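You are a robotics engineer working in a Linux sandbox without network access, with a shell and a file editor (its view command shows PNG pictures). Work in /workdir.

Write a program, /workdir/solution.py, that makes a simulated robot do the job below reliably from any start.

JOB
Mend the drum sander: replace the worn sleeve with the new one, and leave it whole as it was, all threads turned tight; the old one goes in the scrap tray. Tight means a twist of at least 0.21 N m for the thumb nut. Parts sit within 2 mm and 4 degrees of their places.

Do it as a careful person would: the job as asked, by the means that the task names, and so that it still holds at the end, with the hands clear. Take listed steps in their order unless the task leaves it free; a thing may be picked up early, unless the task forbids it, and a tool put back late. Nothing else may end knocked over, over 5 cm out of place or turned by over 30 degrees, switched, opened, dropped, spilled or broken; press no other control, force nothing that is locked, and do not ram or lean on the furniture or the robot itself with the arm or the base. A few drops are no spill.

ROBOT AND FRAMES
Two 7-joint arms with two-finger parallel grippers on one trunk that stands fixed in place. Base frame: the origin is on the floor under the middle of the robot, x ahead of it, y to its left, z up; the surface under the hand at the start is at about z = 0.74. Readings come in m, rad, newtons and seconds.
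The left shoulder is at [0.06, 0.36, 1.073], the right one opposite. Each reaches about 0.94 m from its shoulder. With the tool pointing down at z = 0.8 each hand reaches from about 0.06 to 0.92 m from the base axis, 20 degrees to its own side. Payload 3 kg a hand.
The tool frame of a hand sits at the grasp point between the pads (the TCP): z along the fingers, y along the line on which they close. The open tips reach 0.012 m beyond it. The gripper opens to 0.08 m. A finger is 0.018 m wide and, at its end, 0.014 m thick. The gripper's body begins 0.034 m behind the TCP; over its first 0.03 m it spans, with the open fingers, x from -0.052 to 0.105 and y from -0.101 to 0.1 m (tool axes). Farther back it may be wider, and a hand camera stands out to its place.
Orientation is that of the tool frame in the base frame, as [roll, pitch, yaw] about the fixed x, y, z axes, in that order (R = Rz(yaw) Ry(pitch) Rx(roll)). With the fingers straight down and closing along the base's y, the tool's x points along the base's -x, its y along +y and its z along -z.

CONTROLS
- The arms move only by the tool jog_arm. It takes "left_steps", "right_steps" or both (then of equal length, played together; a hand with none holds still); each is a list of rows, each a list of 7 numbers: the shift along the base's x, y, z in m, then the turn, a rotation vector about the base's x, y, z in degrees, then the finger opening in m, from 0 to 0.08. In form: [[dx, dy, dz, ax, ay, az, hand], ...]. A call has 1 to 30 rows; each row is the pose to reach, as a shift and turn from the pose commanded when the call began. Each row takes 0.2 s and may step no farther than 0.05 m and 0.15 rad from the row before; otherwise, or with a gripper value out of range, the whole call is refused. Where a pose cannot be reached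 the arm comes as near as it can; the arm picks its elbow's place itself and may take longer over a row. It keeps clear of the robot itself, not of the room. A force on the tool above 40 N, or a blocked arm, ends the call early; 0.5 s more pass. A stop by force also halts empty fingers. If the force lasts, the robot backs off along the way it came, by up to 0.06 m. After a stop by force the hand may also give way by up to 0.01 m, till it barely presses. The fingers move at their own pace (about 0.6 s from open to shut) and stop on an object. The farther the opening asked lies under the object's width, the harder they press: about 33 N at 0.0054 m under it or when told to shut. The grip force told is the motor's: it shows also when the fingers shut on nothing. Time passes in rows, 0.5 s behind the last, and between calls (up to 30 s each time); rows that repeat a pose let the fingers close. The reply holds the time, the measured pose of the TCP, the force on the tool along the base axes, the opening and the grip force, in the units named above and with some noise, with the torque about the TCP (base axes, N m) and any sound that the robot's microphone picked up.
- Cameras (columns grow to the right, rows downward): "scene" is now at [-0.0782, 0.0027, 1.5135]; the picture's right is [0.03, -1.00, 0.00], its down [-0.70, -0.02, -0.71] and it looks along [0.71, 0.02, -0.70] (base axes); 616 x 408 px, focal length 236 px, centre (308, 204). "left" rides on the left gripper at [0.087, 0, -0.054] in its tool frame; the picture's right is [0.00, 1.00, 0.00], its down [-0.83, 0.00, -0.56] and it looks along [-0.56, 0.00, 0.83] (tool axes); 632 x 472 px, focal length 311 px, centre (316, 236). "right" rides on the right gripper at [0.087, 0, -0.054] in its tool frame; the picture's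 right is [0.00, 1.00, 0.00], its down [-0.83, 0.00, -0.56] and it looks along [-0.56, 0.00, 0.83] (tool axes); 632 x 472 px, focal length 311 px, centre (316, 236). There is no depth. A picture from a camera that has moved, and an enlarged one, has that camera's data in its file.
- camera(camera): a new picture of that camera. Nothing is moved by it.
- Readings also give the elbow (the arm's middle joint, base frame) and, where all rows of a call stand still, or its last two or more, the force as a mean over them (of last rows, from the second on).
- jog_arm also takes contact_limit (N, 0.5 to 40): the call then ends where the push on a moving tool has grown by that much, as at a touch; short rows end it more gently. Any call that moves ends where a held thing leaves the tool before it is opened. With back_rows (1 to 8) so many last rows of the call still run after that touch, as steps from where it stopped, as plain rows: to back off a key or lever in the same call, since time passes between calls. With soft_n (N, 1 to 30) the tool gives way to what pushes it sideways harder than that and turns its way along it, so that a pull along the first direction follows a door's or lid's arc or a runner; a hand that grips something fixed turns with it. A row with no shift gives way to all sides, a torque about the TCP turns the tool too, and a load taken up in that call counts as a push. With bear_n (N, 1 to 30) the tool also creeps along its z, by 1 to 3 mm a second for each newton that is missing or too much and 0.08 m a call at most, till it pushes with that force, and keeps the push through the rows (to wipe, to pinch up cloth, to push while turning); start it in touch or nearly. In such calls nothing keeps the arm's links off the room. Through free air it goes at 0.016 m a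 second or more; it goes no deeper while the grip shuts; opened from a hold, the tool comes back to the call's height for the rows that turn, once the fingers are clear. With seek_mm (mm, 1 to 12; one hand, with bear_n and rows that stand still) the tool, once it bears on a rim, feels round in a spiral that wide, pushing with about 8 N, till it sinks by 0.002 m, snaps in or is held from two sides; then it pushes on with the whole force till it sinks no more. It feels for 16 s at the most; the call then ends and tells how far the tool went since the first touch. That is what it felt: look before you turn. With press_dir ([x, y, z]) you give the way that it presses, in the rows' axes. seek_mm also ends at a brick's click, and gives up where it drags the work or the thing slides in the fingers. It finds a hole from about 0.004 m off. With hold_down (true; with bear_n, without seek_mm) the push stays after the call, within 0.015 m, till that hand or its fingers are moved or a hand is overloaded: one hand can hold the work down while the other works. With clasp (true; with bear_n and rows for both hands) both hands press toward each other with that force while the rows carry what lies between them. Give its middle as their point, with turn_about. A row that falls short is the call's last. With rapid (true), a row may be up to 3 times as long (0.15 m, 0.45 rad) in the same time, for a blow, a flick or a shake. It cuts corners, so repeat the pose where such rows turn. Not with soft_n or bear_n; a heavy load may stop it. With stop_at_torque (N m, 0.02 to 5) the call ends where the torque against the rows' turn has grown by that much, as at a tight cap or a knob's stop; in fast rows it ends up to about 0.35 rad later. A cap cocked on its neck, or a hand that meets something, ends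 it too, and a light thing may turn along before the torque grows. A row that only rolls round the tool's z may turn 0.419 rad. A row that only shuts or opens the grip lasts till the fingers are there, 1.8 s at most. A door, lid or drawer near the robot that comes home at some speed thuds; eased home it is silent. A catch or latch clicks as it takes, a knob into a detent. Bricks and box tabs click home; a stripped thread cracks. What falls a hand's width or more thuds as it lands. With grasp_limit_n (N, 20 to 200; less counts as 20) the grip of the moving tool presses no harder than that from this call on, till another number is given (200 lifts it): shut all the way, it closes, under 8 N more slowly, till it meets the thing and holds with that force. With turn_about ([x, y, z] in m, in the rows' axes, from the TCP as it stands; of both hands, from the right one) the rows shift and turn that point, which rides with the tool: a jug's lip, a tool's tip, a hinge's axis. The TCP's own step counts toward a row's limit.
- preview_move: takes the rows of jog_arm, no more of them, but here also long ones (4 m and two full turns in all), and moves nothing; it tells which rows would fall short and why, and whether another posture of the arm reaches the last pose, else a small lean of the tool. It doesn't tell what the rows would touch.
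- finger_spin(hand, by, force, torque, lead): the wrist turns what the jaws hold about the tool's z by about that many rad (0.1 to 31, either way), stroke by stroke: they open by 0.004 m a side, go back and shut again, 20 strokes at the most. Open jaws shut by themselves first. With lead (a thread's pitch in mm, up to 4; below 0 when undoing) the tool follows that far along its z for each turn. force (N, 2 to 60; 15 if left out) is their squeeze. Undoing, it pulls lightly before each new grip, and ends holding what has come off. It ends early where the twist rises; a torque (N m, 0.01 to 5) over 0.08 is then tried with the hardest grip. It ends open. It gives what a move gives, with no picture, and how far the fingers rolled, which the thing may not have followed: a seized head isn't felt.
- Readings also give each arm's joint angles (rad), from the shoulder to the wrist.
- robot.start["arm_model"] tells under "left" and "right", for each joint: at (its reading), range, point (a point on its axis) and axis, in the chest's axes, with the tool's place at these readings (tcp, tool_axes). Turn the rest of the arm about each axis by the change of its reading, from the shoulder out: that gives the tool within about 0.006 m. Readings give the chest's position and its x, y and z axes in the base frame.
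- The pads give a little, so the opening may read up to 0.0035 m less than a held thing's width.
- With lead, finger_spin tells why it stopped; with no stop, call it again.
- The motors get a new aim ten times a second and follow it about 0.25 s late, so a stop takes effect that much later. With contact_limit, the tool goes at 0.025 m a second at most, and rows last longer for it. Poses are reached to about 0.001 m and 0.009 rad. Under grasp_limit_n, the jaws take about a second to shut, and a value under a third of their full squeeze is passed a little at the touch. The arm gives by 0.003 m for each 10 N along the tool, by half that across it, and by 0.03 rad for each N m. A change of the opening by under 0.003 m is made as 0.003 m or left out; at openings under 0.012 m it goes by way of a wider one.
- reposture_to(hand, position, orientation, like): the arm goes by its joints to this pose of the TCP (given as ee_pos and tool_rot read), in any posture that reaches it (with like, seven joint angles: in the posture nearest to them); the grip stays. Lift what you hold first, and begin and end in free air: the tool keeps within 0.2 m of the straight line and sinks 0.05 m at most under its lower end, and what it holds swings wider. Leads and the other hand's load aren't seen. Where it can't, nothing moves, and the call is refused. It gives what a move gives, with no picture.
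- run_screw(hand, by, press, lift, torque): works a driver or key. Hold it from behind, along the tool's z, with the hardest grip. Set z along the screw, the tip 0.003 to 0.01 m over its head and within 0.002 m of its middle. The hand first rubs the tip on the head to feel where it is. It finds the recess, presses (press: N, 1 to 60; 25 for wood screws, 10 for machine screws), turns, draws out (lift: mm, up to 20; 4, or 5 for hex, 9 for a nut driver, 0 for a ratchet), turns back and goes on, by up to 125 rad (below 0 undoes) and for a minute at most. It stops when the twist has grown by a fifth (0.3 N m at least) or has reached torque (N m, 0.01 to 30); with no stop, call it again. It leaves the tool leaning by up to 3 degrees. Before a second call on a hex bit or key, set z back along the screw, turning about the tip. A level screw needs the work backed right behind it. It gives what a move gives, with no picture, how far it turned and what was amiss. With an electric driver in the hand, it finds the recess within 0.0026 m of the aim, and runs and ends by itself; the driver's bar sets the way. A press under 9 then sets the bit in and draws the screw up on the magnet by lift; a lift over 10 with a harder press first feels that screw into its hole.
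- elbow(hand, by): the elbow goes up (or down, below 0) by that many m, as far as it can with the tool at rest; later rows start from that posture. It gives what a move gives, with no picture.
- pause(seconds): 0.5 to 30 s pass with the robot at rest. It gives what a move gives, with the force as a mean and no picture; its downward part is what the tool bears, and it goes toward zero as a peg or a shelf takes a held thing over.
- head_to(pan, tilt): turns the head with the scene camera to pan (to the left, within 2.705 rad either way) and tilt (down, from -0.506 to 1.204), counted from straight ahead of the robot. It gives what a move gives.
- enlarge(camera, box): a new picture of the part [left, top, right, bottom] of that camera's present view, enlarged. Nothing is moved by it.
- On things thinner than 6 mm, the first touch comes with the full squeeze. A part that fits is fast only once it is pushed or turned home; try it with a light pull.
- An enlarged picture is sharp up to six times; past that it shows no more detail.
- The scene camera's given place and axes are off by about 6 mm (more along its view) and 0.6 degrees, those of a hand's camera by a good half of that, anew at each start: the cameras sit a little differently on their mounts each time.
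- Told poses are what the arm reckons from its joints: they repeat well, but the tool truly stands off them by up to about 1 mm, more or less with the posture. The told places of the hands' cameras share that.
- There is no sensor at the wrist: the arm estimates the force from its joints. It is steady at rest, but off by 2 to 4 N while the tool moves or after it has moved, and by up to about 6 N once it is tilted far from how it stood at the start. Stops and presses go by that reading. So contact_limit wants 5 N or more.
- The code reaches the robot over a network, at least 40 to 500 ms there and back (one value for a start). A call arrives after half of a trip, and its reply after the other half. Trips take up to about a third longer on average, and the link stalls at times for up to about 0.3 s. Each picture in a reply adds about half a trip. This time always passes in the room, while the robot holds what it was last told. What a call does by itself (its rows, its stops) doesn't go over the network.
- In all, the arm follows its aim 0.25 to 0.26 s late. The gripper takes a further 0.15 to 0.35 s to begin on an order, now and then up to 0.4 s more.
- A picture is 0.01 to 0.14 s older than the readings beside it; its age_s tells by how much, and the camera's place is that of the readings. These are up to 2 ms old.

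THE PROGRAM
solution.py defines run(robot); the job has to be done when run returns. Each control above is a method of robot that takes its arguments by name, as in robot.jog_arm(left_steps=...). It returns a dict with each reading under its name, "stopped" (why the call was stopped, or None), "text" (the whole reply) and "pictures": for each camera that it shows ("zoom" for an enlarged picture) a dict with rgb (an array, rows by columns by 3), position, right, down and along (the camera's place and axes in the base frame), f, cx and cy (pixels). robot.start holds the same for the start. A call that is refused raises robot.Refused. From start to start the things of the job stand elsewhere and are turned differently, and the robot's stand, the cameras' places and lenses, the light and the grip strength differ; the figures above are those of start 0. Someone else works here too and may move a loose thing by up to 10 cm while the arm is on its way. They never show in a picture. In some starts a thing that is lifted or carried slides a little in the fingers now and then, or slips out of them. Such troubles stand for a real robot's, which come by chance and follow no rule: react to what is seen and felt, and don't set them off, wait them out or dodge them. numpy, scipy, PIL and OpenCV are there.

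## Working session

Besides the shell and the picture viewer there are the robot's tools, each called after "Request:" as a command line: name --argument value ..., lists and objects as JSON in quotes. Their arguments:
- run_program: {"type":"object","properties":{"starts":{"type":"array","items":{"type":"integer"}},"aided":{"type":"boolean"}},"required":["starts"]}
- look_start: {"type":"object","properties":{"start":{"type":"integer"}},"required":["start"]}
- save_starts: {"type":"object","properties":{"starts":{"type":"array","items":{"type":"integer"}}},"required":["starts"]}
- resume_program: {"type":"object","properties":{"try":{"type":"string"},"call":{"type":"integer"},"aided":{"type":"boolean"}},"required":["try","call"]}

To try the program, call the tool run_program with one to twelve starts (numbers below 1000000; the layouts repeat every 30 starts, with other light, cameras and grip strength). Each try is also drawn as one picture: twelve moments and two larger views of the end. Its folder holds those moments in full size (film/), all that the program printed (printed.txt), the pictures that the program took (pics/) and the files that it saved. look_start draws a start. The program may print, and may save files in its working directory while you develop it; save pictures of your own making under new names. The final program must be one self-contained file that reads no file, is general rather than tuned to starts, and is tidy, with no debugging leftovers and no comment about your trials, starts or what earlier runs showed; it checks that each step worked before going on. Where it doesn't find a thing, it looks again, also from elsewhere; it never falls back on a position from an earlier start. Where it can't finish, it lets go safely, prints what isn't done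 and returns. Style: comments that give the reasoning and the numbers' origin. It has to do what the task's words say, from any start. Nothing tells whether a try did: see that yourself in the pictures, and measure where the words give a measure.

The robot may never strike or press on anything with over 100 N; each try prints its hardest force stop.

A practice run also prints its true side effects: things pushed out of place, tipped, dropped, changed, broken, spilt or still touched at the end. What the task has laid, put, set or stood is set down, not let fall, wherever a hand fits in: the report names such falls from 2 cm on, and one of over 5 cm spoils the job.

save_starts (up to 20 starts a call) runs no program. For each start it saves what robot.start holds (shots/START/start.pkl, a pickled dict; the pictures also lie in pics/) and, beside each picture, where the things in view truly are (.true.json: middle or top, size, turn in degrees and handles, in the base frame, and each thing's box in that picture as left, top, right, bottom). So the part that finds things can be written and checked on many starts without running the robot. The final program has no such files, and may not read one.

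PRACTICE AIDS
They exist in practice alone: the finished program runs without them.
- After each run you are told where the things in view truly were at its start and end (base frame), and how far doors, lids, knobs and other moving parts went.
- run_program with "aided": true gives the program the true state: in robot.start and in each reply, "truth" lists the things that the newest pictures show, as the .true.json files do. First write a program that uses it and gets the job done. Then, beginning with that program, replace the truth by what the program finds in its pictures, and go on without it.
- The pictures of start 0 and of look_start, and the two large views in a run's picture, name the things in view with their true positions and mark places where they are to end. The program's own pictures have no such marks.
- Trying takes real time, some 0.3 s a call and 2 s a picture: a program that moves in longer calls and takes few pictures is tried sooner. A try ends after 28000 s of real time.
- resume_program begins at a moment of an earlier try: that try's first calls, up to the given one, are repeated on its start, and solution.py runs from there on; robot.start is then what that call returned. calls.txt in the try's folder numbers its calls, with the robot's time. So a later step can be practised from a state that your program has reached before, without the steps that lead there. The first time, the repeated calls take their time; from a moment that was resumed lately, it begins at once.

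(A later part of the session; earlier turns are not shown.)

View /workdir/pics/sheet0.png

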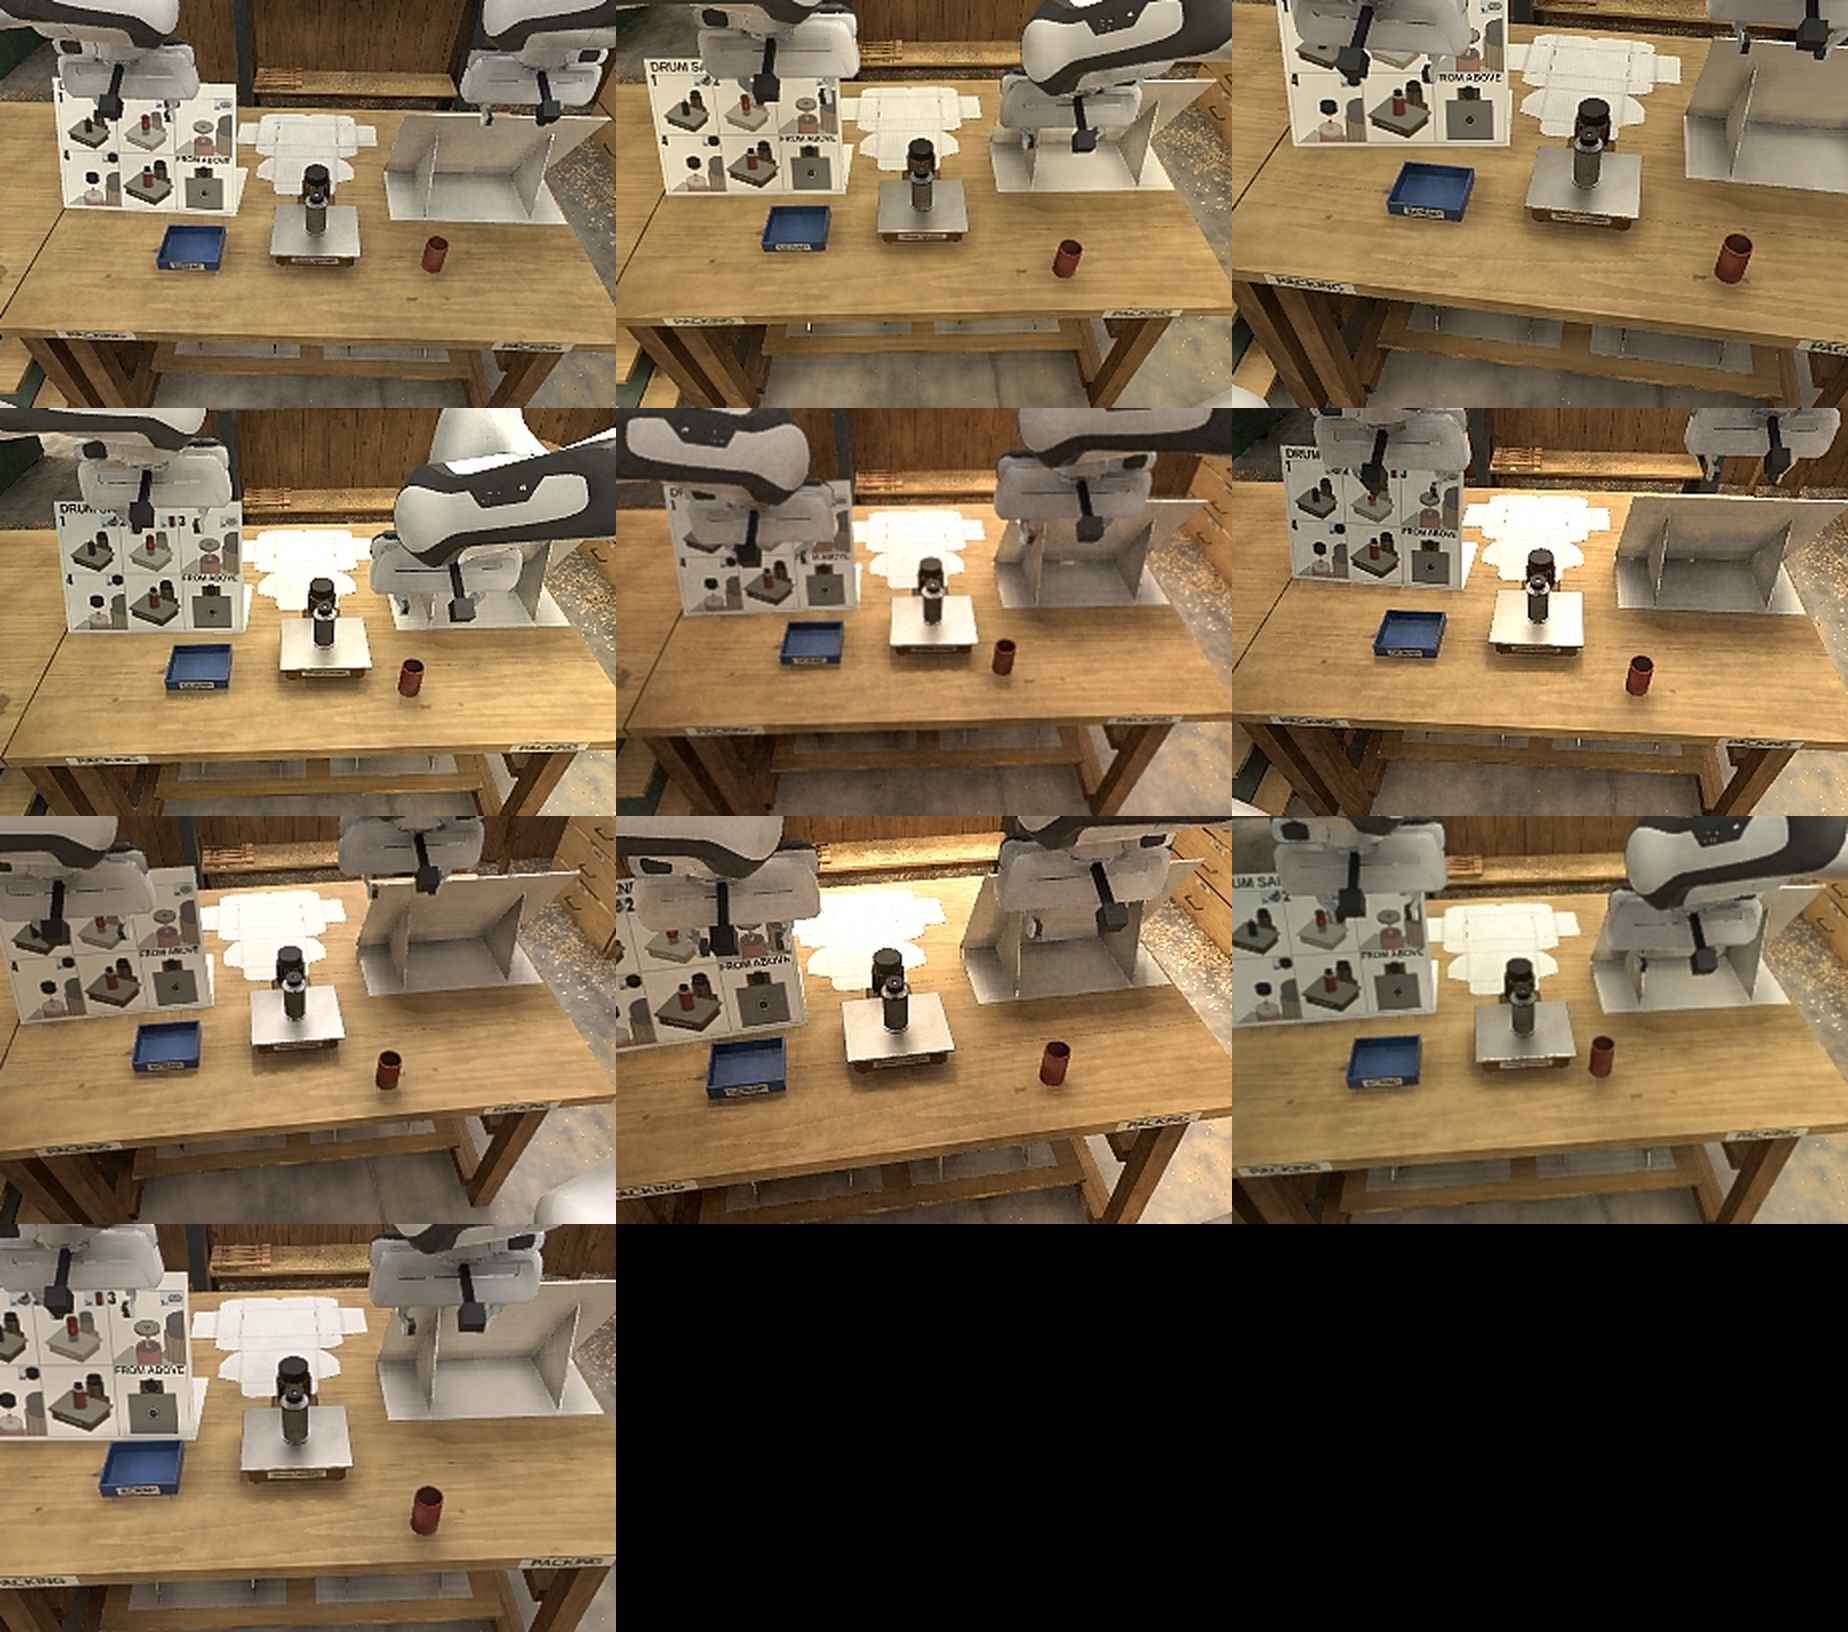

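```bash
cd /workdir; python -c "
import json,pickle
for i in range(30):
    d={}
    for c in ['scene','left','right']:
        for t in json.load(open(f'shots/{i}/pics/000_{c}.true.json'))['things']:
            if 'centre' in t: d[t['name']]=t
    s=pickle.load(open(f'shots/{i}/start.pkl','rb'))
    n=d['thumb nut']['centre'];ns=d['new sleeve']['centre']
    print(i,n,ns,[round(a-b,3) for a,b in zip(ns,n)][:2],d['new sleeve'].get('tilt'),d['scrap tray']['centre'],d.get('sander leaflet',{}).get('centre'),d.get('sander leaflet',{}).get('yaw'),[k for k in d if k not in ('thumb nut','new sleeve','scrap tray','sander leaflet','mailer leaflet','worn sleeve','clamp washer','drum sander')])
"
cat > solution.py <<'EOF'
import numpy as np
from scipy.spatial.transform import Rotation as Rot
def run(robot):
    st=dict(robot.start)
    def go(h,p,R,g=0.08):
        p0=np.array(st[h+'_ee_pos']);R0=Rot.from_euler('xyz',st[h+'_tool_rot'])
        d=np.array(p)-p0; rv=(R*R0.inv()).as_rotvec()
        n=int(max(np.linalg.norm(d)/0.035,np.linalg.norm(rv)/0.12))+1
        rows=[[*(d*(i+1)/n),*np.degrees(rv*(i+1)/n),g] for i in range(n)]
        r=robot.jog_arm(**{h+'_steps':rows}); st.update(r); print(r['text'],list(r['pictures']))
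    T={t['name']:t for t in robot.start['truth'] if 'centre' in t} if isinstance(robot.start['truth'],list) else print(robot.start['truth'])
    n=np.array(T['thumb nut']['centre'])
    D=Rot.from_euler('xyz',[np.pi,0,np.pi])
    go('left',[0.45,0.40,1.02],Rot.from_rotvec([0,-0.6,0])*D)
    r=robot.camera(camera='left'); print(r.keys(), r['text'])
    go('right',n+[-0.05,0,0.12],D)
    robot.camera(camera='right')
    go('right',n+[0,0,0.05],D)
    robot.camera(camera='right')
    r=robot.enlarge(camera='right',box=[236,160,396,280]); print(r['text'],{k:v for k,v in r['pictures']['zoom'].items() if k!='rgb'},r['pictures']['zoom']['rgb'].shape)
    go('right',n+[0.087,0,0.05],D)
    robot.camera(camera='right')
    go('right',n+[-0.08,0,0.05],D)
    go('right',n+[-0.08,0,0.0],Rot.from_rotvec([0,-0.4,0])*D)
    robot.camera(camera='right')
    robot.enlarge(camera='scene',box=[270,160,350,240])
EOF
```

```text
0 [0.65, -0.005, 0.881] [0.597, -0.259, 0.775] [-0.053, -0.254] 0 [0.62, 0.265, 0.755] [0.84, 0.393, 0.873] -92.0 []
1 [0.65, -0.005, 0.881] [0.505, -0.29, 0.775] [-0.145, -0.285] 0 [0.62, 0.265, 0.755] None None []
2 [0.7, 0.045, 0.881] [0.569, -0.201, 0.775] [-0.131, -0.246] 0 [0.67, 0.315, 0.755] None None []
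3 [0.7, -0.055, 0.881] [0.602, -0.228, 0.775] [-0.098, -0.173] 0 [0.67, 0.215, 0.755] None None []
4 [0.7, -0.055, 0.881] [0.592, -0.202, 0.775] [-0.108, -0.147] 0 [0.67, 0.215, 0.755] None None []
5 [0.65, 0.045, 0.881] [0.514, -0.158, 0.775] [-0.136, -0.203] 0 [0.62, 0.315, 0.755] None None []
6 [0.65, -0.055, 0.881] [0.488, -0.222, 0.775] [-0.162, -0.167] 0 [0.62, 0.215, 0.755] [0.831, 0.339, 0.873] -89.0 []
7 [0.7, -0.105, 0.881] [0.574, -0.368, 0.775] [-0.126, -0.263] 0 [0.67, 0.165, 0.755] None None []
8 [0.7, -0.055, 0.881] [0.627, -0.199, 0.775] [-0.073, -0.144] 0 [0.67, 0.215, 0.755] None None []
9 [0.7, -0.005, 0.881] [0.532, -0.209, 0.775] [-0.168, -0.204] 0 [0.67, 0.265, 0.755] [0.854, 0.389, 0.873] -93.0 []
10 [0.7, -0.005, 0.881] [0.685, -0.17, 0.775] [-0.015, -0.165] 0 [0.67, 0.265, 0.755] None None []
11 [0.7, -0.055, 0.881] [0.623, -0.246, 0.775] [-0.077, -0.191] 0 [0.67, 0.215, 0.755] None None []
12 [0.7, -0.005, 0.881] [0.56, -0.088, 0.775] [-0.14, -0.083] 0 [0.67, 0.265, 0.755] [0.847, 0.395, 0.873] -91.0 []
13 [0.7, -0.055, 0.881] [0.641, -0.239, 0.775] [-0.059, -0.184] 0 [0.67, 0.215, 0.755] None None []
14 [0.7, -0.055, 0.881] [0.568, -0.266, 0.775] [-0.132, -0.211] 0 [0.67, 0.215, 0.755] [0.889, 0.326, 0.873] -79.0 []
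15 [0.65, -0.005, 0.881] [0.48, -0.157, 0.775] [-0.17, -0.152] 0 [0.62, 0.265, 0.755] None None []
16 [0.7, -0.055, 0.881] [0.629, -0.305, 0.775] [-0.071, -0.25] 0 [0.67, 0.215, 0.755] None None []
17 [0.7, -0.055, 0.881] [0.622, -0.312, 0.775] [-0.078, -0.257] 0 [0.67, 0.215, 0.755] [0.915, 0.335, 0.873] -95.0 []
18 [0.7, 0.045, 0.881] [0.527, -0.024, 0.775] [-0.173, -0.069] 0 [0.67, 0.315, 0.755] None None []
19 [0.65, -0.055, 0.881] [0.673, -0.246, 0.775] [0.023, -0.191] 0 [0.62, 0.215, 0.755] [0.822, 0.341, 0.873] -93.0 ['white mailer tuck flap']
20 [0.65, -0.005, 0.881] [0.663, -0.188, 0.775] [0.013, -0.183] 0 [0.62, 0.265, 0.755] [0.81, 0.391, 0.873] -93.0 []
21 [0.7, 0.095, 0.881] [0.648, -0.146, 0.775] [-0.052, -0.241] 0 [0.67, 0.365, 0.755] None None []
22 [0.65, -0.105, 0.881] [0.492, -0.2, 0.775] [-0.158, -0.095] 0 [0.62, 0.165, 0.755] [0.824, 0.294, 0.873] -89.0 []
23 [0.65, -0.055, 0.881] [0.556, -0.216, 0.775] [-0.094, -0.161] 0 [0.62, 0.215, 0.755] [0.811, 0.328, 0.873] -85.0 []
24 [0.65, -0.005, 0.881] [0.517, -0.229, 0.775] [-0.133, -0.224] 0 [0.62, 0.265, 0.755] [0.84, 0.378, 0.873] -88.0 []
25 [0.7, -0.055, 0.881] [0.531, -0.193, 0.775] [-0.169, -0.138] 0 [0.67, 0.215, 0.755] None None []
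26 [0.7, -0.055, 0.881] [0.6, -0.201, 0.775] [-0.1, -0.146] 0 [0.67, 0.215, 0.755] [0.908, 0.329, 0.873] -84.0 []
27 [0.7, -0.055, 0.881] [0.638, -0.217, 0.775] [-0.062, -0.162] 0 [0.67, 0.215, 0.755] None None []
28 [0.7, -0.055, 0.881] [0.585, -0.197, 0.775] [-0.115, -0.142] 0 [0.67, 0.215, 0.755] [0.855, 0.342, 0.873] -92.0 []
29 [0.7, 0.045, 0.881] [0.669, -0.2, 0.775] [-0.031, -0.245] 0 [0.67, 0.315, 0.755] [0.863, 0.439, 0.873] -94.0 []
```

Request:
run_program --starts '[0]' --aided true

```text
start 0: the program ran to its end; ended at 14 s after 13 calls; force stops 0; side effects: none; picture: runs/004_start0/film.png
truly, at the start (base frame, m): new sleeve middle [0.597, -0.259, 0.775], turned 171.0 degrees; clamp washer middle [0.65, -0.005, 0.868], turned -90.0 degrees; thumb nut middle [0.65, -0.005, 0.881], turned -90.0 degrees; worn sleeve middle [0.65, -0.005, 0.831], turned -90.0 degrees; scrap tray top [0.62, 0.265, 0.744], turned -90.0 degrees; mailer leaflet middle [0.833, -0.395, 0.873], turned 90.0 degrees; scrap tray middle [0.62, 0.265, 0.755], turned -90.0 degrees; sander leaflet middle [0.84, 0.393, 0.873], turned -92.0 degrees
truly, at the end (base frame, m): new sleeve middle [0.597, -0.259, 0.775], turned 171.0 degrees; clamp washer middle [0.65, -0.005, 0.868], turned -90.0 degrees; thumb nut middle [0.65, -0.005, 0.881], turned -90.0 degrees; worn sleeve middle [0.65, -0.005, 0.831], turned -90.0 degrees; scrap tray top [0.62, 0.265, 0.744], turned -90.0 degrees; drum sander middle [0.677, -0.005, 0.813], turned -90.0 degrees; scrap tray middle [0.62, 0.265, 0.755], turned -90.0 degrees; white mailer tuck flap middle [0.847, 0.025, 0.741], turned to -0.0 degrees (shut 90.0, open 0.0); white mailer lid middle [0.928, 0.025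, 0.741], turned to -0.0 degrees (shut 90.0, open 0.0); white mailer left lid wing middle [0.926, -0.077, 0.741], turned to 0.0 degrees (shut 90.0, open 0.0); white mailer right lid wing middle [0.926, 0.128, 0.741], turned to 0.0 degrees (shut 90.0, open 0.0); sander leaflet middle [0.84, 0.393, 0.873], turned -92.0 degrees
truly, parts that move: white mailer tuck flap turns from 90 (shut) to 0 (open) degrees: -0 at the start, -0 to -0 on the way, -0 at the end; white mailer lid turns from 90 (shut) to 0 (open) degrees: -0 at the start, -0 to -0 on the way, -0 at the end; white mailer left lid wing turns from 90 (shut) to 0 (open) degrees: 0 at the start, 0 to 0 on the way, 0 at the end; white mailer right lid wing turns from 90 (shut) to 0 (open) degrees: 0 at the start, 0 to 0 on the way, 0 at the end; white mailer back wall turns from 90 (shut) to 0 (open) degrees: -0 at the start, -0 to -0 on the way, -0 at the end; white mailer left back ear turns from 90 (shut) to 0 (open) degrees: 0 at the start, 0 to 0 on the way, 0 at the end; white mailer right back ear turns from 90 (shut) to 0 (open) degrees: 0 at the start, 0 to 0 on the way, 0 at the end; white mailer left outer wall turns from 90 (shut) to 0 (open) degrees: 0 at the start, 0 to 0 on the way, 0 at the end
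e_s': 0.032} (472, 632, 3)
clock: 9.1
left_ee_pos: [0.45, 0.3999, 1.0204]
left_tool_rot: [3.138, 0.602, 3.136]
left_wrist_force: [-3.7, -1.4, 1.7]
left_moment: [0.33, -0.12, 0.08]
left_finger_gap: 0.0799
left_grip_force: 0.1
left_joint angles: [0.007, -0.599, -0.155, 3.032, -0.047, 0.106, -0.108]
left_elbow: [-0.0509, 0.3741, 1.38]
right_ee_pos: [0.7366, -0.0043, 0.9295]
right_tool_rot: [-3.138, -0.004, 3.141]
right_wrist_force: [-0.7, -1.4, 0.3]
right_moment: [0.19, -0.12, -0.03]
right_finger_gap: 0.0799
right_grip_force: 0.1
right_joint angles: [0.38, 0.864, 0.164, 1.129, -0.138, 1.162, 0.545]
right_elbow: [0.327, -0.2379, 1.2161]
right joints allow a turn about the tool's z of: [1.745, -4.363]
chest position: [-0.0002, -0.0, 1.073]
chest axes: [[1.0, 0.0, 0.0002], [0.0, 1.0, 0.0], [-0.0002, 0.0, 1.0]]
head pan, tilt: [0.031, 0.778] []
clock: 11.4
left_ee_pos: [0.45, 0.3997, 1.0205]
left_tool_rot: [3.138, 0.601, 3.136]
left_wrist_force: [-3.7, -2.0, 1.9]
left_moment: [0.35, -0.18, 0.11]
left_finger_gap: 0.0799
left_grip_force: 0.0
left_joint angles: [0.009, -0.599, -0.157, 3.032, -0.047, 0.108, -0.108]
left_elbow: [-0.0509, 0.3741, 1.38]
right_ee_pos: [0.5704, -0.0062, 0.9313]
right_tool_rot: [3.142, 0.007, 3.136]
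right_wrist_force: [0.4, -0.4, 0.4]
right_moment: [0.21, 0.13, -0.06]
right_finger_gap: 0.0799
right_grip_force: 0.1
right_joint angles: [0.407, 0.386, 0.213, 1.934, -0.112, 0.829, 0.684]
right_elbow: [0.2309, -0.2669, 1.3348]
right joints allow a turn about the tool's z of: [1.571, -4.887]
chest position: [-0.0002, -0.0, 1.073]
chest axes: [[1.0, -0.0001, 0.0001], [0.0001, 1.0, 0.0], [-0.0001, 0.0, 1.0]]
head pan, tilt: [0.031, 0.778] []
clock: 13.1
left_ee_pos: [0.4502, 0.3997, 1.0204]
left_tool_rot: [3.138, 0.601, 3.136]
left_wrist_force: [-3.3, -2.2, 1.9]
left_moment: [0.4, -0.18, 0.1]
left_finger_gap: 0.0799
left_grip_force: 0.0
left_joint angles: [0.009, -0.599, -0.157, 3.032, -0.047, 0.108, -0.108]
left_elbow: [-0.0509, 0.3741, 1.38]
right_ee_pos: [0.5696, -0.0046, 0.8812]
right_tool_rot: [3.138, 0.396, -3.14]
right_wrist_force: [0.3, -0.6, -0.8]
right_moment: [0.22, 0.03, 0.06]
right_finger_gap: 0.0799
right_grip_force: 0.1
right_joint angles: [0.66, 0.407, -0.066, 2.142, -0.644, 0.325, 1.189]
right_elbow: [0.222, -0.2409, 1.3311]
right joints allow a turn about the tool's z of: [2.094, -5.061]
chest position: [-0.0, -0.0001, 1.073]
chest axes: [[1.0, 0.0, 0.0], [0.0, 1.0, 0.0001], [0.0, -0.0001, 1.0]]
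head pan, tilt: [0.031, 0.778] []
```

```bash
cd /workdir; ls runs/004_start0 runs/004_start0/pics; cat runs/004_start0/calls.txt | cut -c1-200; grep -n "dict_keys\|'position'" runs/004_start0/printed.txt
```

```text
runs/004_start0:
calls.txt
film
film.png
pics
printed.txt
solution.py

runs/004_start0/pics:
000_left.json
000_left.png
000_right.json
000_right.png
000_scene.json
000_scene.png
002_left.json
002_left.png
005_right.json
005_right.png
007_right.json
007_right.png
008_zoom.json
008_zoom.png
010_right.json
010_right.png
014_right.json
014_right.png
015_zoom.json
015_zoom.png
1 2.1 s jog_arm
2 2.4 s camera
3 5.3 s jog_arm
4 5.5 s camera
5 7.0 s jog_arm
6 7.2 s camera
7 7.6 s enlarge
8 9.1 s jog_arm
9 9.4 s camera
10 11.4 s jog_arm
11 13.1 s jog_arm
12 13.3 s camera
13 13.7 s enlarge
22:dict_keys(['stopped', 'text', 'taken', 'truth', 'pictures']) taken
65:3.93 times; it has an f, cx and cy of its own {'position': array([ 0.562 , -0.0066,  0.9837]), 'right': array([-0.0037,  1.    ,  0.0069]), 'down': array([ 0.825 , -0.0009,  0.5651]), 'along': array([ 0.5651,  0.0078, -0.825 ]), 'f': 1224.0, 'cx': 316.0, 'cy': 298.9, 'age_s': 0.032} (472, 632, 3)
```

```bash
cd /workdir; cat > sheet.py <<'EOF'
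import sys
from PIL import Image
out=sys.argv[1]; cols=int(sys.argv[2]); fs=sys.argv[3:]
ims=[Image.open(f) for f in fs]
w=max(i.width for i in ims);h=max(i.height for i in ims)
W=Image.new('RGB',(w*cols,h*((len(ims)+cols-1)//cols)))
for j,i in enumerate(ims): W.paste(i,((j%cols)*w,(j//cols)*h))
W.save(out)
EOF
p=runs/004_start0/pics; python sheet.py pics/a.png 2 $p/002_left.png $p/005_right.png $p/007_right.png $p/008_zoom.png $p/010_right.png $p/014_right.png $p/015_zoom.png
```

```text
(no output)
```

View /workdir/pics/a.png

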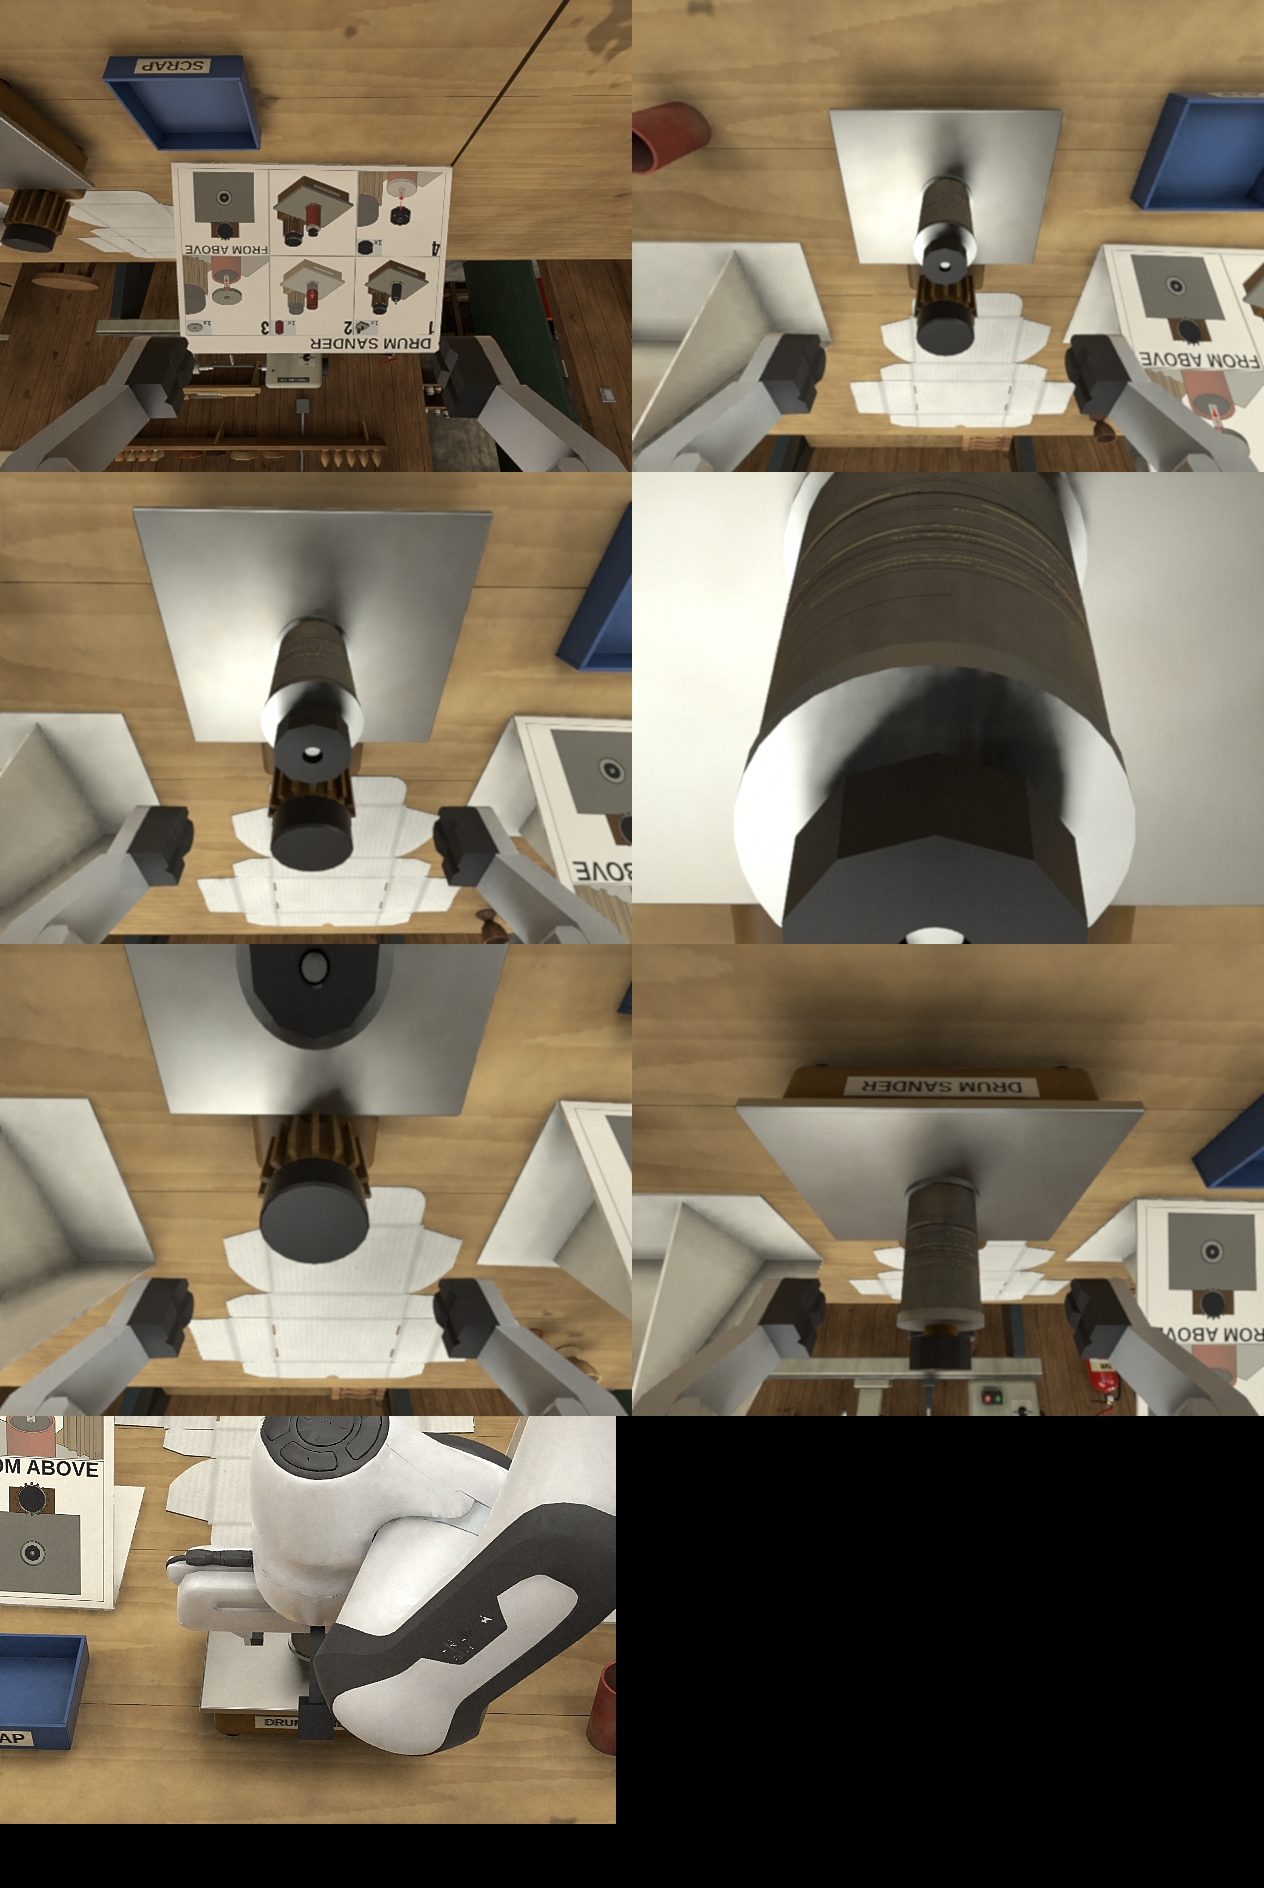

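```bash
cd /workdir; cat > devhead.py <<'EOF'
import numpy as np
from scipy.spatial.transform import Rotation as Rot
D=Rot.from_euler('xyz',[np.pi,0,np.pi])
def Z(deg): return Rot.from_euler('z',deg,degrees=True)*D
class B:
    def __init__(s,robot):
        s.r=robot; s.st=dict(robot.start); s.g={h:s.st.get(h+'_finger_gap',0.08) for h in('left','right')}
    def show(s,h,r,tag=''):
        s.st.update(r)
        known=('clock','left_','right_','chest','head','right joints','left joints')
        extra=[l for l in r['text'].split('\n') if not l.startswith(known)]
        print(tag,r['clock'],r[h+'_ee_pos'],r[h+'_tool_rot'],'F',r[h+'_wrist_force'],'M',r[h+'_moment'],'gap',r[h+'_finger_gap'],r[h+'_grip_force'],r['stopped'],extra)
        return r
    def pos(s,h): return np.array(s.st[h+'_ee_pos'])
    def rot(s,h): return Rot.from_euler('xyz',s.st[h+'_tool_rot'])
    def go(s,h,p,R=None,g=None,step=0.035,tag='go',**k):
        if g is not None: s.g[h]=g
        g=min(s.g[h],0.08)
        d=np.array(p)-s.pos(h); rv=(R*s.rot(h).inv()).as_rotvec() if R is not None else np.zeros(3)
        n=min(int(max(np.linalg.norm(d)/step,np.linalg.norm(rv)/0.12))+1,30)
        rows=[[*(d*(i+1)/n),*np.degrees(rv*(i+1)/n),g] for i in range(n)]
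        return s.show(h,s.r.jog_arm(**{h+'_steps':rows},**k),tag)
    def grip(s,h,g,**k):
        s.g[h]=g
        return s.show(h,s.r.jog_arm(**{h+'_steps':[[0,0,0,0,0,0,g]]*3},**k),'grip')
    def cam(s,h,names=()):
        r=s.r.camera(camera=h)
        for t in r.get('truth',[]):
            if t['name'] in names: print('   truth',t['name'],t.get('centre'),t.get('yaw'),t.get('tilt'))
        return r
    def zoom(s,h,P,half=60):
        c=s.r.camera(camera=h)['pictures'][h]
        d=np.array(P)-c['position']; z=d@c['along']; u=c['cx']+c['f']*(d@c['right'])/z; v=c['cy']+c['f']*(d@c['down'])/z
        H,W=c['rgb'].shape[:2]
        u=np.clip(u,half*4/3,W-half*4/3); v=np.clip(v,half,H-half)
        return s.r.enlarge(camera=h,box=[int(u-half*4/3),int(v-half),int(u+half*4/3),int(v+half)])
EOF
cat devhead.py > solution.py; cat >> solution.py <<'EOF'
def run(robot):
    b=B(robot)
    T={t['name']:t for t in robot.start['truth'] if 'centre' in t}
    n=np.array(T['thumb nut']['centre'])
    b.go('left',[0.50,0.40,1.02],Rot.from_rotvec([0,-0.4,0])*D)
    b.zoom('left',[0.82,0.393,0.87],125)
    h='right'
    b.go(h,n+[-0.08,0,0.08],D)
    b.go(h,n+[-0.07,0,-0.01],Rot.from_rotvec([0,-0.4,0])*D)
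    b.zoom(h,n+[0,0,-0.01],50)
    b.go(h,n+[-0.07,0,0.08],D)
    b.go(h,n+[0,0,0.05],D)
    b.go(h,n+[0,0,0.05],D,g=0.05)
    b.go(h,n+[0,0,0.007],D,step=0.01)
    b.cam(h,['thumb nut'])
    b.show(h,robot.finger_spin(hand=h,by=-6.28,force=20,lead=-1.25),'spin')
    b.cam(h,['thumb nut','clamp washer'])
EOF
```

```text
(no output)
```

Request:
run_program --starts '[0]' --aided true

```text
start 0: the program ran to its end; ended at 41 s after 14 calls; force stops 0; side effects: none; picture: runs/005_start0/film.png
truly, at the start (base frame, m): new sleeve middle [0.597, -0.259, 0.775], turned 171.0 degrees; clamp washer middle [0.65, -0.005, 0.868], turned -90.0 degrees; thumb nut middle [0.65, -0.005, 0.881], turned -90.0 degrees; worn sleeve middle [0.65, -0.005, 0.831], turned -90.0 degrees; scrap tray top [0.62, 0.265, 0.744], turned -90.0 degrees; mailer leaflet middle [0.833, -0.395, 0.873], turned 90.0 degrees; scrap tray middle [0.62, 0.265, 0.755], turned -90.0 degrees; sander leaflet middle [0.84, 0.393, 0.873], turned -92.0 degrees
truly, at the end (base frame, m): new sleeve middle [0.597, -0.259, 0.775], turned 171.0 degrees; clamp washer middle [0.65, -0.005, 0.868], turned -90.0 degrees; thumb nut middle [0.65, -0.005, 0.882], turned -90.0 degrees; worn sleeve middle [0.65, -0.005, 0.831], turned -90.0 degrees; scrap tray top [0.62, 0.265, 0.744], turned -90.0 degrees; drum sander middle [0.677, -0.005, 0.813], turned -90.0 degrees; white mailer tuck flap middle [0.847, 0.025, 0.741], turned to -0.0 degrees (shut 90.0, open 0.0); scrap tray middle [0.62, 0.265, 0.755], turned -90.0 degrees; white mailer lid middle [0.928, 0.025, 0.741], turned to -0.0 degrees (shut 90.0, open 0.0); white mailer left lid wing middle [0.926, -0.077, 0.741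], turned to 0.0 degrees (shut 90.0, open 0.0); white mailer right lid wing middle [0.926, 0.128, 0.741], turned to 0.0 degrees (shut 90.0, open 0.0); sander leaflet middle [0.84, 0.393, 0.873], turned -92.0 degrees; white mailer back wall middle [1.012, 0.025, 0.741], turned to -0.0 degrees (shut 90.0, open 0.0); white mailer left back ear middle [1.014, -0.089, 0.741], turned to 0.0 degrees (shut 90.0, open 0.0); white mailer right back ear middle [1.014, 0.14, 0.741], turned to 0.0 degrees (shut 90.0, open 0.0); mailer leaflet middle [0.833, -0.395, 0.873], turned 90.0 degrees
truly, parts that move: white mailer tuck flap turns from 90 (shut) to 0 (open) degrees: -0 at the start, -0 to -0 on the way, -0 at the end; white mailer lid turns from 90 (shut) to 0 (open) degrees: -0 at the start, -0 to -0 on the way, -0 at the end; white mailer left lid wing turns from 90 (shut) to 0 (open) degrees: 0 at the start, 0 to 0 on the way, 0 at the end; white mailer right lid wing turns from 90 (shut) to 0 (open) degrees: 0 at the start, 0 to 0 on the way, 0 at the end; white mailer back wall turns from 90 (shut) to 0 (open) degrees: -0 at the start, -0 to -0 on the way, -0 at the end; white mailer left back ear turns from 90 (shut) to 0 (open) degrees: 0 at the start, 0 to 0 on the way, 0 at the end; white mailer right back ear turns from 90 (shut) to 0 (open) degrees: 0 at the start, 0 to 0 on the way, 0 at the end
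go 1.6 [0.5001, 0.3995, 1.0211] [3.141, 0.4, 3.134] F [-2.2, -1.8, 1.7] M [0.35, -0.1, 0.07] gap 0.0799 0.1 None []
go 5.4 [0.5696, -0.0046, 0.9608] [-3.14, -0.002, 3.136] F [-0.7, 0.5, 0.8] M [0.08, -0.13, 0.1] gap 0.0799 0.0 None []
go 7.0 [0.58, -0.0055, 0.8715] [3.14, 0.405, -3.14] F [0.7, -1.4, -0.5] M [0.23, -0.03, 0.11] gap 0.0799 0.0 None []
go 9.3 [0.5794, -0.0052, 0.9611] [3.138, -0.003, -3.138] F [-0.3, -1.0, -0.3] M [0.24, 0.0, -0.05] gap 0.0799 0.1 None []
go 10.6 [0.6504, -0.0045, 0.9305] [3.14, -0.003, -3.138] F [-1.1, -0.1, 0.0] M [0.04, -0.1, -0.05] gap 0.0799 0.0 None []
go 12.1 [0.6505, -0.005, 0.9315] [-3.136, -0.002, 3.135] F [-0.5, -0.1, 0.4] M [0.09, 0.04, -0.13] gap 0.0499 0.0 None []
go 13.8 [0.6497, -0.0047, 0.8885] [3.14, 0.005, -3.14] F [-0.3, -0.4, 0.0] M [0.13, 0.03, 0.01] gap 0.0499 0.1 None []
   truth thumb nut [0.65, -0.005, 0.881] -90.0 0
spin 40.9 [0.6491, -0.0056, 0.8893] [-3.135, -0.003, 0.004] F [0.5, -0.5, 0.3] M [0.03, 0.25, 0.0] gap 0.0485 0.0 None ['fingers rolled: -6.283', 'strokes: 3']
   truth clamp washer [0.65, -0.005, 0.868] -90.0 0
   truth thumb nut [0.65, -0.005, 0.882] -90.0 0
```

```bash
cd /workdir; p=runs/005_start0/pics; ls $p/*.png; python -c "
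from PIL import Image
import glob
fs=sorted(f for f in glob.glob('$p/*.png') if '000_' not in f)
fs=[f for f in fs if 'zoom' in f]+fs[-2:]
W=Image.new('RGB',(632*2,472*2))
for j,f in enumerate(fs): W.paste(Image.open(f).rotate(180),((j%2)*632,(j//2)*472))
W.save('pics/a.png')"
```

```text
runs/005_start0/pics/000_left.png
runs/005_start0/pics/000_right.png
runs/005_start0/pics/000_scene.png
runs/005_start0/pics/002_left.png
runs/005_start0/pics/003_zoom.png
runs/005_start0/pics/007_right.png
runs/005_start0/pics/008_zoom.png
runs/005_start0/pics/014_right.png
runs/005_start0/pics/017_right.png
```

View /workdir/pics/a.png

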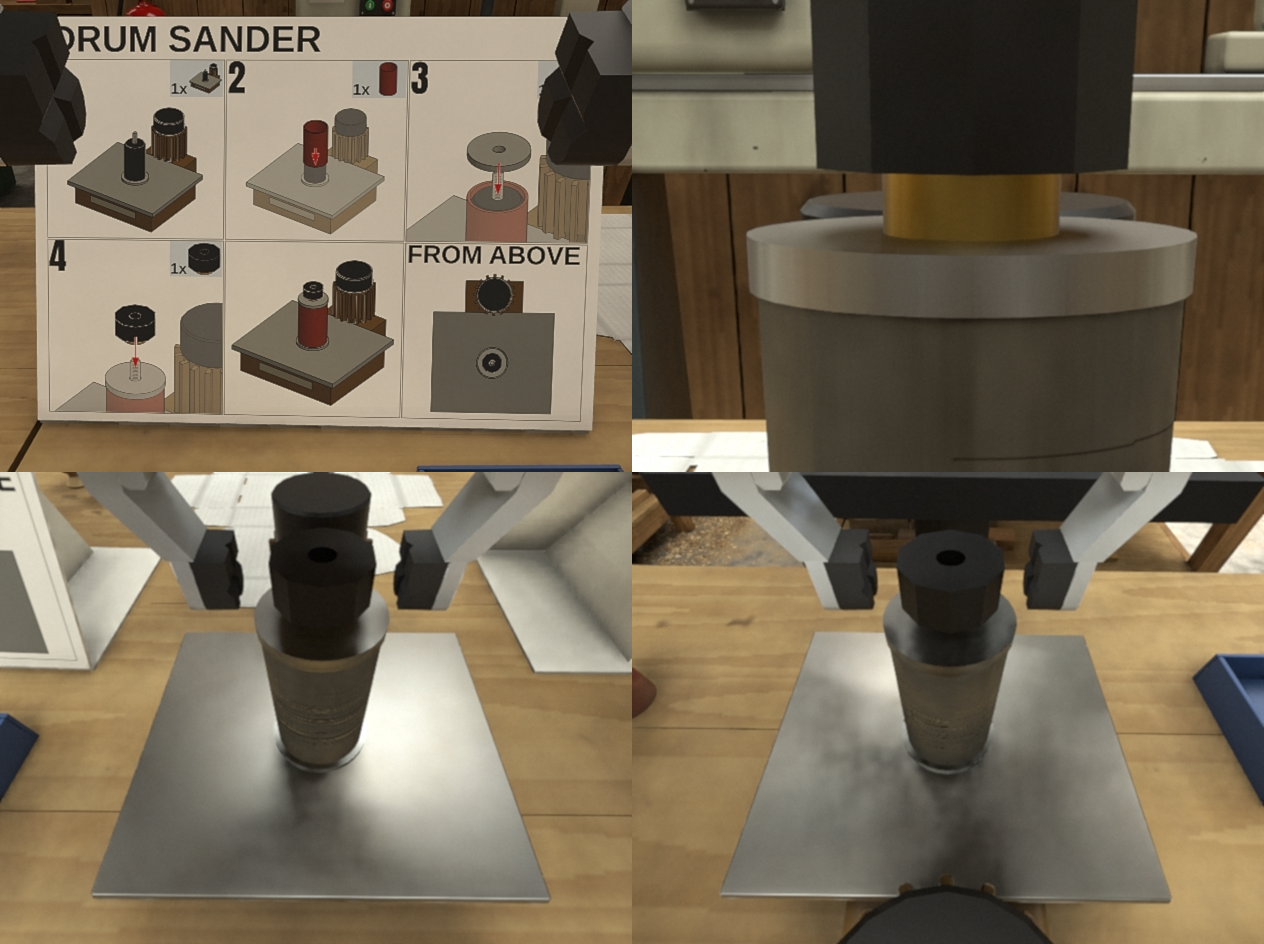

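```bash
cd /workdir; cat devhead.py > solution.py; cat >> solution.py <<'EOF'
def run(robot):
    b=B(robot);h='right'
    b.show(h,robot.pause(seconds=0.5),'p')
    n=np.array([0.65,-0.005,0.881])
    for i in range(6):
        r=b.show(h,robot.finger_spin(hand=h,by=-18.85,force=20,lead=-1.25),'spin')
        print({k:v for k,v in r.items() if not k.startswith(('left','right','truth','text','chest'))})
        b.cam(h,['thumb nut'])
        if r['right_grip_force']>5: break
    b.g[h]=0
    b.go(h,b.pos(h)+[0,0,0.03],step=0.005,contact_limit=10)
    b.cam(h,['thumb nut'])
    b.zoom(h,b.pos(h),60)
    b.zoom(h,[0.65,-0.005,0.877],60)
EOF
```

```text
(no output)
```

Request:
resume_program --try "runs/005_start0" --call 14 --aided true

```text
start 0: the program ran to its end; ended at 213 s after 13 calls; force stops 0; side effects: drum nut is still touched; picture: runs/006_start0/film.png
truly, at the start (base frame, m): new sleeve middle [0.597, -0.259, 0.775], turned 171.0 degrees; clamp washer middle [0.65, -0.005, 0.868], turned -90.0 degrees; thumb nut middle [0.65, -0.005, 0.881], turned -90.0 degrees; worn sleeve middle [0.65, -0.005, 0.831], turned -90.0 degrees; scrap tray top [0.62, 0.265, 0.744], turned -90.0 degrees; mailer leaflet middle [0.833, -0.395, 0.873], turned 90.0 degrees; scrap tray middle [0.62, 0.265, 0.755], turned -90.0 degrees; sander leaflet middle [0.84, 0.393, 0.873], turned -92.0 degrees
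truly, at the end (base frame, m): new sleeve middle [0.597, -0.259, 0.775], turned 171.0 degrees; clamp washer middle [0.65, -0.005, 0.868], turned -90.0 degrees; thumb nut middle [0.649, -0.005, 0.924], turned -37.0 degrees; worn sleeve middle [0.65, -0.005, 0.831], turned -90.0 degrees; scrap tray top [0.62, 0.265, 0.744], turned -90.0 degrees; drum sander middle [0.677, -0.005, 0.813], turned -90.0 degrees; white mailer tuck flap middle [0.847, 0.025, 0.741], turned to -0.0 degrees (shut 90.0, open 0.0); scrap tray middle [0.62, 0.265, 0.755], turned -90.0 degrees; white mailer lid middle [0.928, 0.025, 0.741], turned to -0.0 degrees (shut 90.0, open 0.0); white mailer left lid wing middle [0.926, -0.077, 0.741], turned to 0.0 degrees (shut 90.0, open 0.0); white mailer right lid wing middle [0.926, 0.128, 0.741], turned to 0.0 degrees (shut 90.0, open 0.0); sander leaflet middle [0.84, 0.393, 0.873], turned -92.0 degrees; white mailer back wall middle [1.012, 0.025, 0.741], turned to -0.0 degrees (shut 90.0, open 0.0); white mailer left back ear middle [1.014, -0.089, 0.741], turned to 0.0 degrees (shut 90.0, open 0.0); white mailer right back ear middle [1.014, 0.14, 0.741], turned to 0.0 degrees (shut 90.0, open 0.0); mailer leaflet middle [0.833, -0.395, 0.873], turned 90.0 degrees
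truly, parts that move: white mailer tuck flap turns from 90 (shut) to 0 (open) degrees: -0 at the start, -0 to -0 on the way, -0 at the end; white mailer lid turns from 90 (shut) to 0 (open) degrees: -0 at the start, -0 to -0 on the way, -0 at the end; white mailer left lid wing turns from 90 (shut) to 0 (open) degrees: 0 at the start, 0 to 0 on the way, 0 at the end; white mailer right lid wing turns from 90 (shut) to 0 (open) degrees: 0 at the start, 0 to 0 on the way, 0 at the end; white mailer back wall turns from 90 (shut) to 0 (open) degrees: -0 at the start, -0 to -0 on the way, -0 at the end; white mailer left back ear turns from 90 (shut) to 0 (open) degrees: 0 at the start, 0 to 0 on the way, 0 at the end; white mailer right back ear turns from 90 (shut) to 0 (open) degrees: 0 at the start, 0 to 0 on the way, 0 at the end
p 42.7 [0.6492, -0.0056, 0.8892] [-3.134, -0.004, 0.003] F [0.5, -0.5, 0.3] M [0.04, 0.25, -0.02] gap 0.0485 0.0 None []
spin 108.2 [0.6492, -0.0057, 0.8904] [-3.127, -0.014, 1.253] F [-0.1, 0.0, 0.5] M [0.19, 0.02, -0.05] gap 0.0485 0.0 None ['fingers rolled: -13.788', 'strokes: 5']
{'stopped': None, 'clock': 108.2, 'head pan, tilt': [0.031, 0.778], 'fingers rolled': -13.788, 'strokes': 5, 'pictures': {}}
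   truth thumb nut [0.65, -0.005, 0.885] -20.0 0
spin 174.2 [0.6491, -0.0055, 0.8919] [-3.136, -0.005, 1.096] F [-0.5, -0.4, -0.1] M [0.24, 0.01, 0.05] gap 0.0482 0.1 None ['fingers rolled: -12.392', 'strokes: 5']
{'stopped': None, 'clock': 174.2, 'head pan, tilt': [0.031, 0.778], 'fingers rolled': -12.392, 'strokes': 5, 'pictures': {}}
   truth thumb nut [0.65, -0.005, 0.887] -34.0 0
spin 208.2 [0.6495, -0.0055, 0.898] [-3.133, -0.003, 1.1] F [-1.3, 0.1, -1.1] M [0.01, 0.07, -0.04] gap 0.0312 18.8 it has come off its thread and is still held ['fingers rolled: -6.283', 'strokes: 3', 'stopped: it has come off its thread and is still held']
{'stopped': 'it has come off its thread and is still held', 'clock': 208.2, 'head pan, tilt': [0.031, 0.778], 'fingers rolled': -6.283, 'strokes': 3, 'pictures': {}}
   truth thumb nut [0.65, -0.005, 0.895] -37.0 1
go 210.7 [0.6492, -0.0055, 0.9286] [-3.133, -0.003, 1.1] F [-0.9, -0.5, -1.2] M [0.13, 0.1, -0.25] gap 0.0307 32.5 None []
   truth thumb nut [0.649, -0.005, 0.925] -37.0 1
```

```bash
cd /workdir; cat > last.py <<'EOF'
import sys,glob
from PIL import Image
# last.py run cols idx...   (indices into the run's pictures, start pictures left out)
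run=glob.glob(f'runs/{sys.argv[1]}*')[0]; cols=int(sys.argv[2])
fs=sorted(f for f in glob.glob(run+'/pics/*.png') if '/000_' not in f)
sel=[fs[int(i)] for i in sys.argv[3:]] if len(sys.argv)>3 else fs
print([f.split('/')[-1] for f in sel])
W=Image.new('RGB',(632*cols,472*((len(sel)+cols-1)//cols)))
for j,f in enumerate(sel): W.paste(Image.open(f).rotate(0 if 'scene' in f else 180),((j%cols)*632,(j//cols)*472))
W.save('pics/a.png')
EOF
python last.py 006 2 2 -5 -3 -1
```

```text
['025_right.png', '030_right.png', '032_zoom.png', '034_zoom.png']
```

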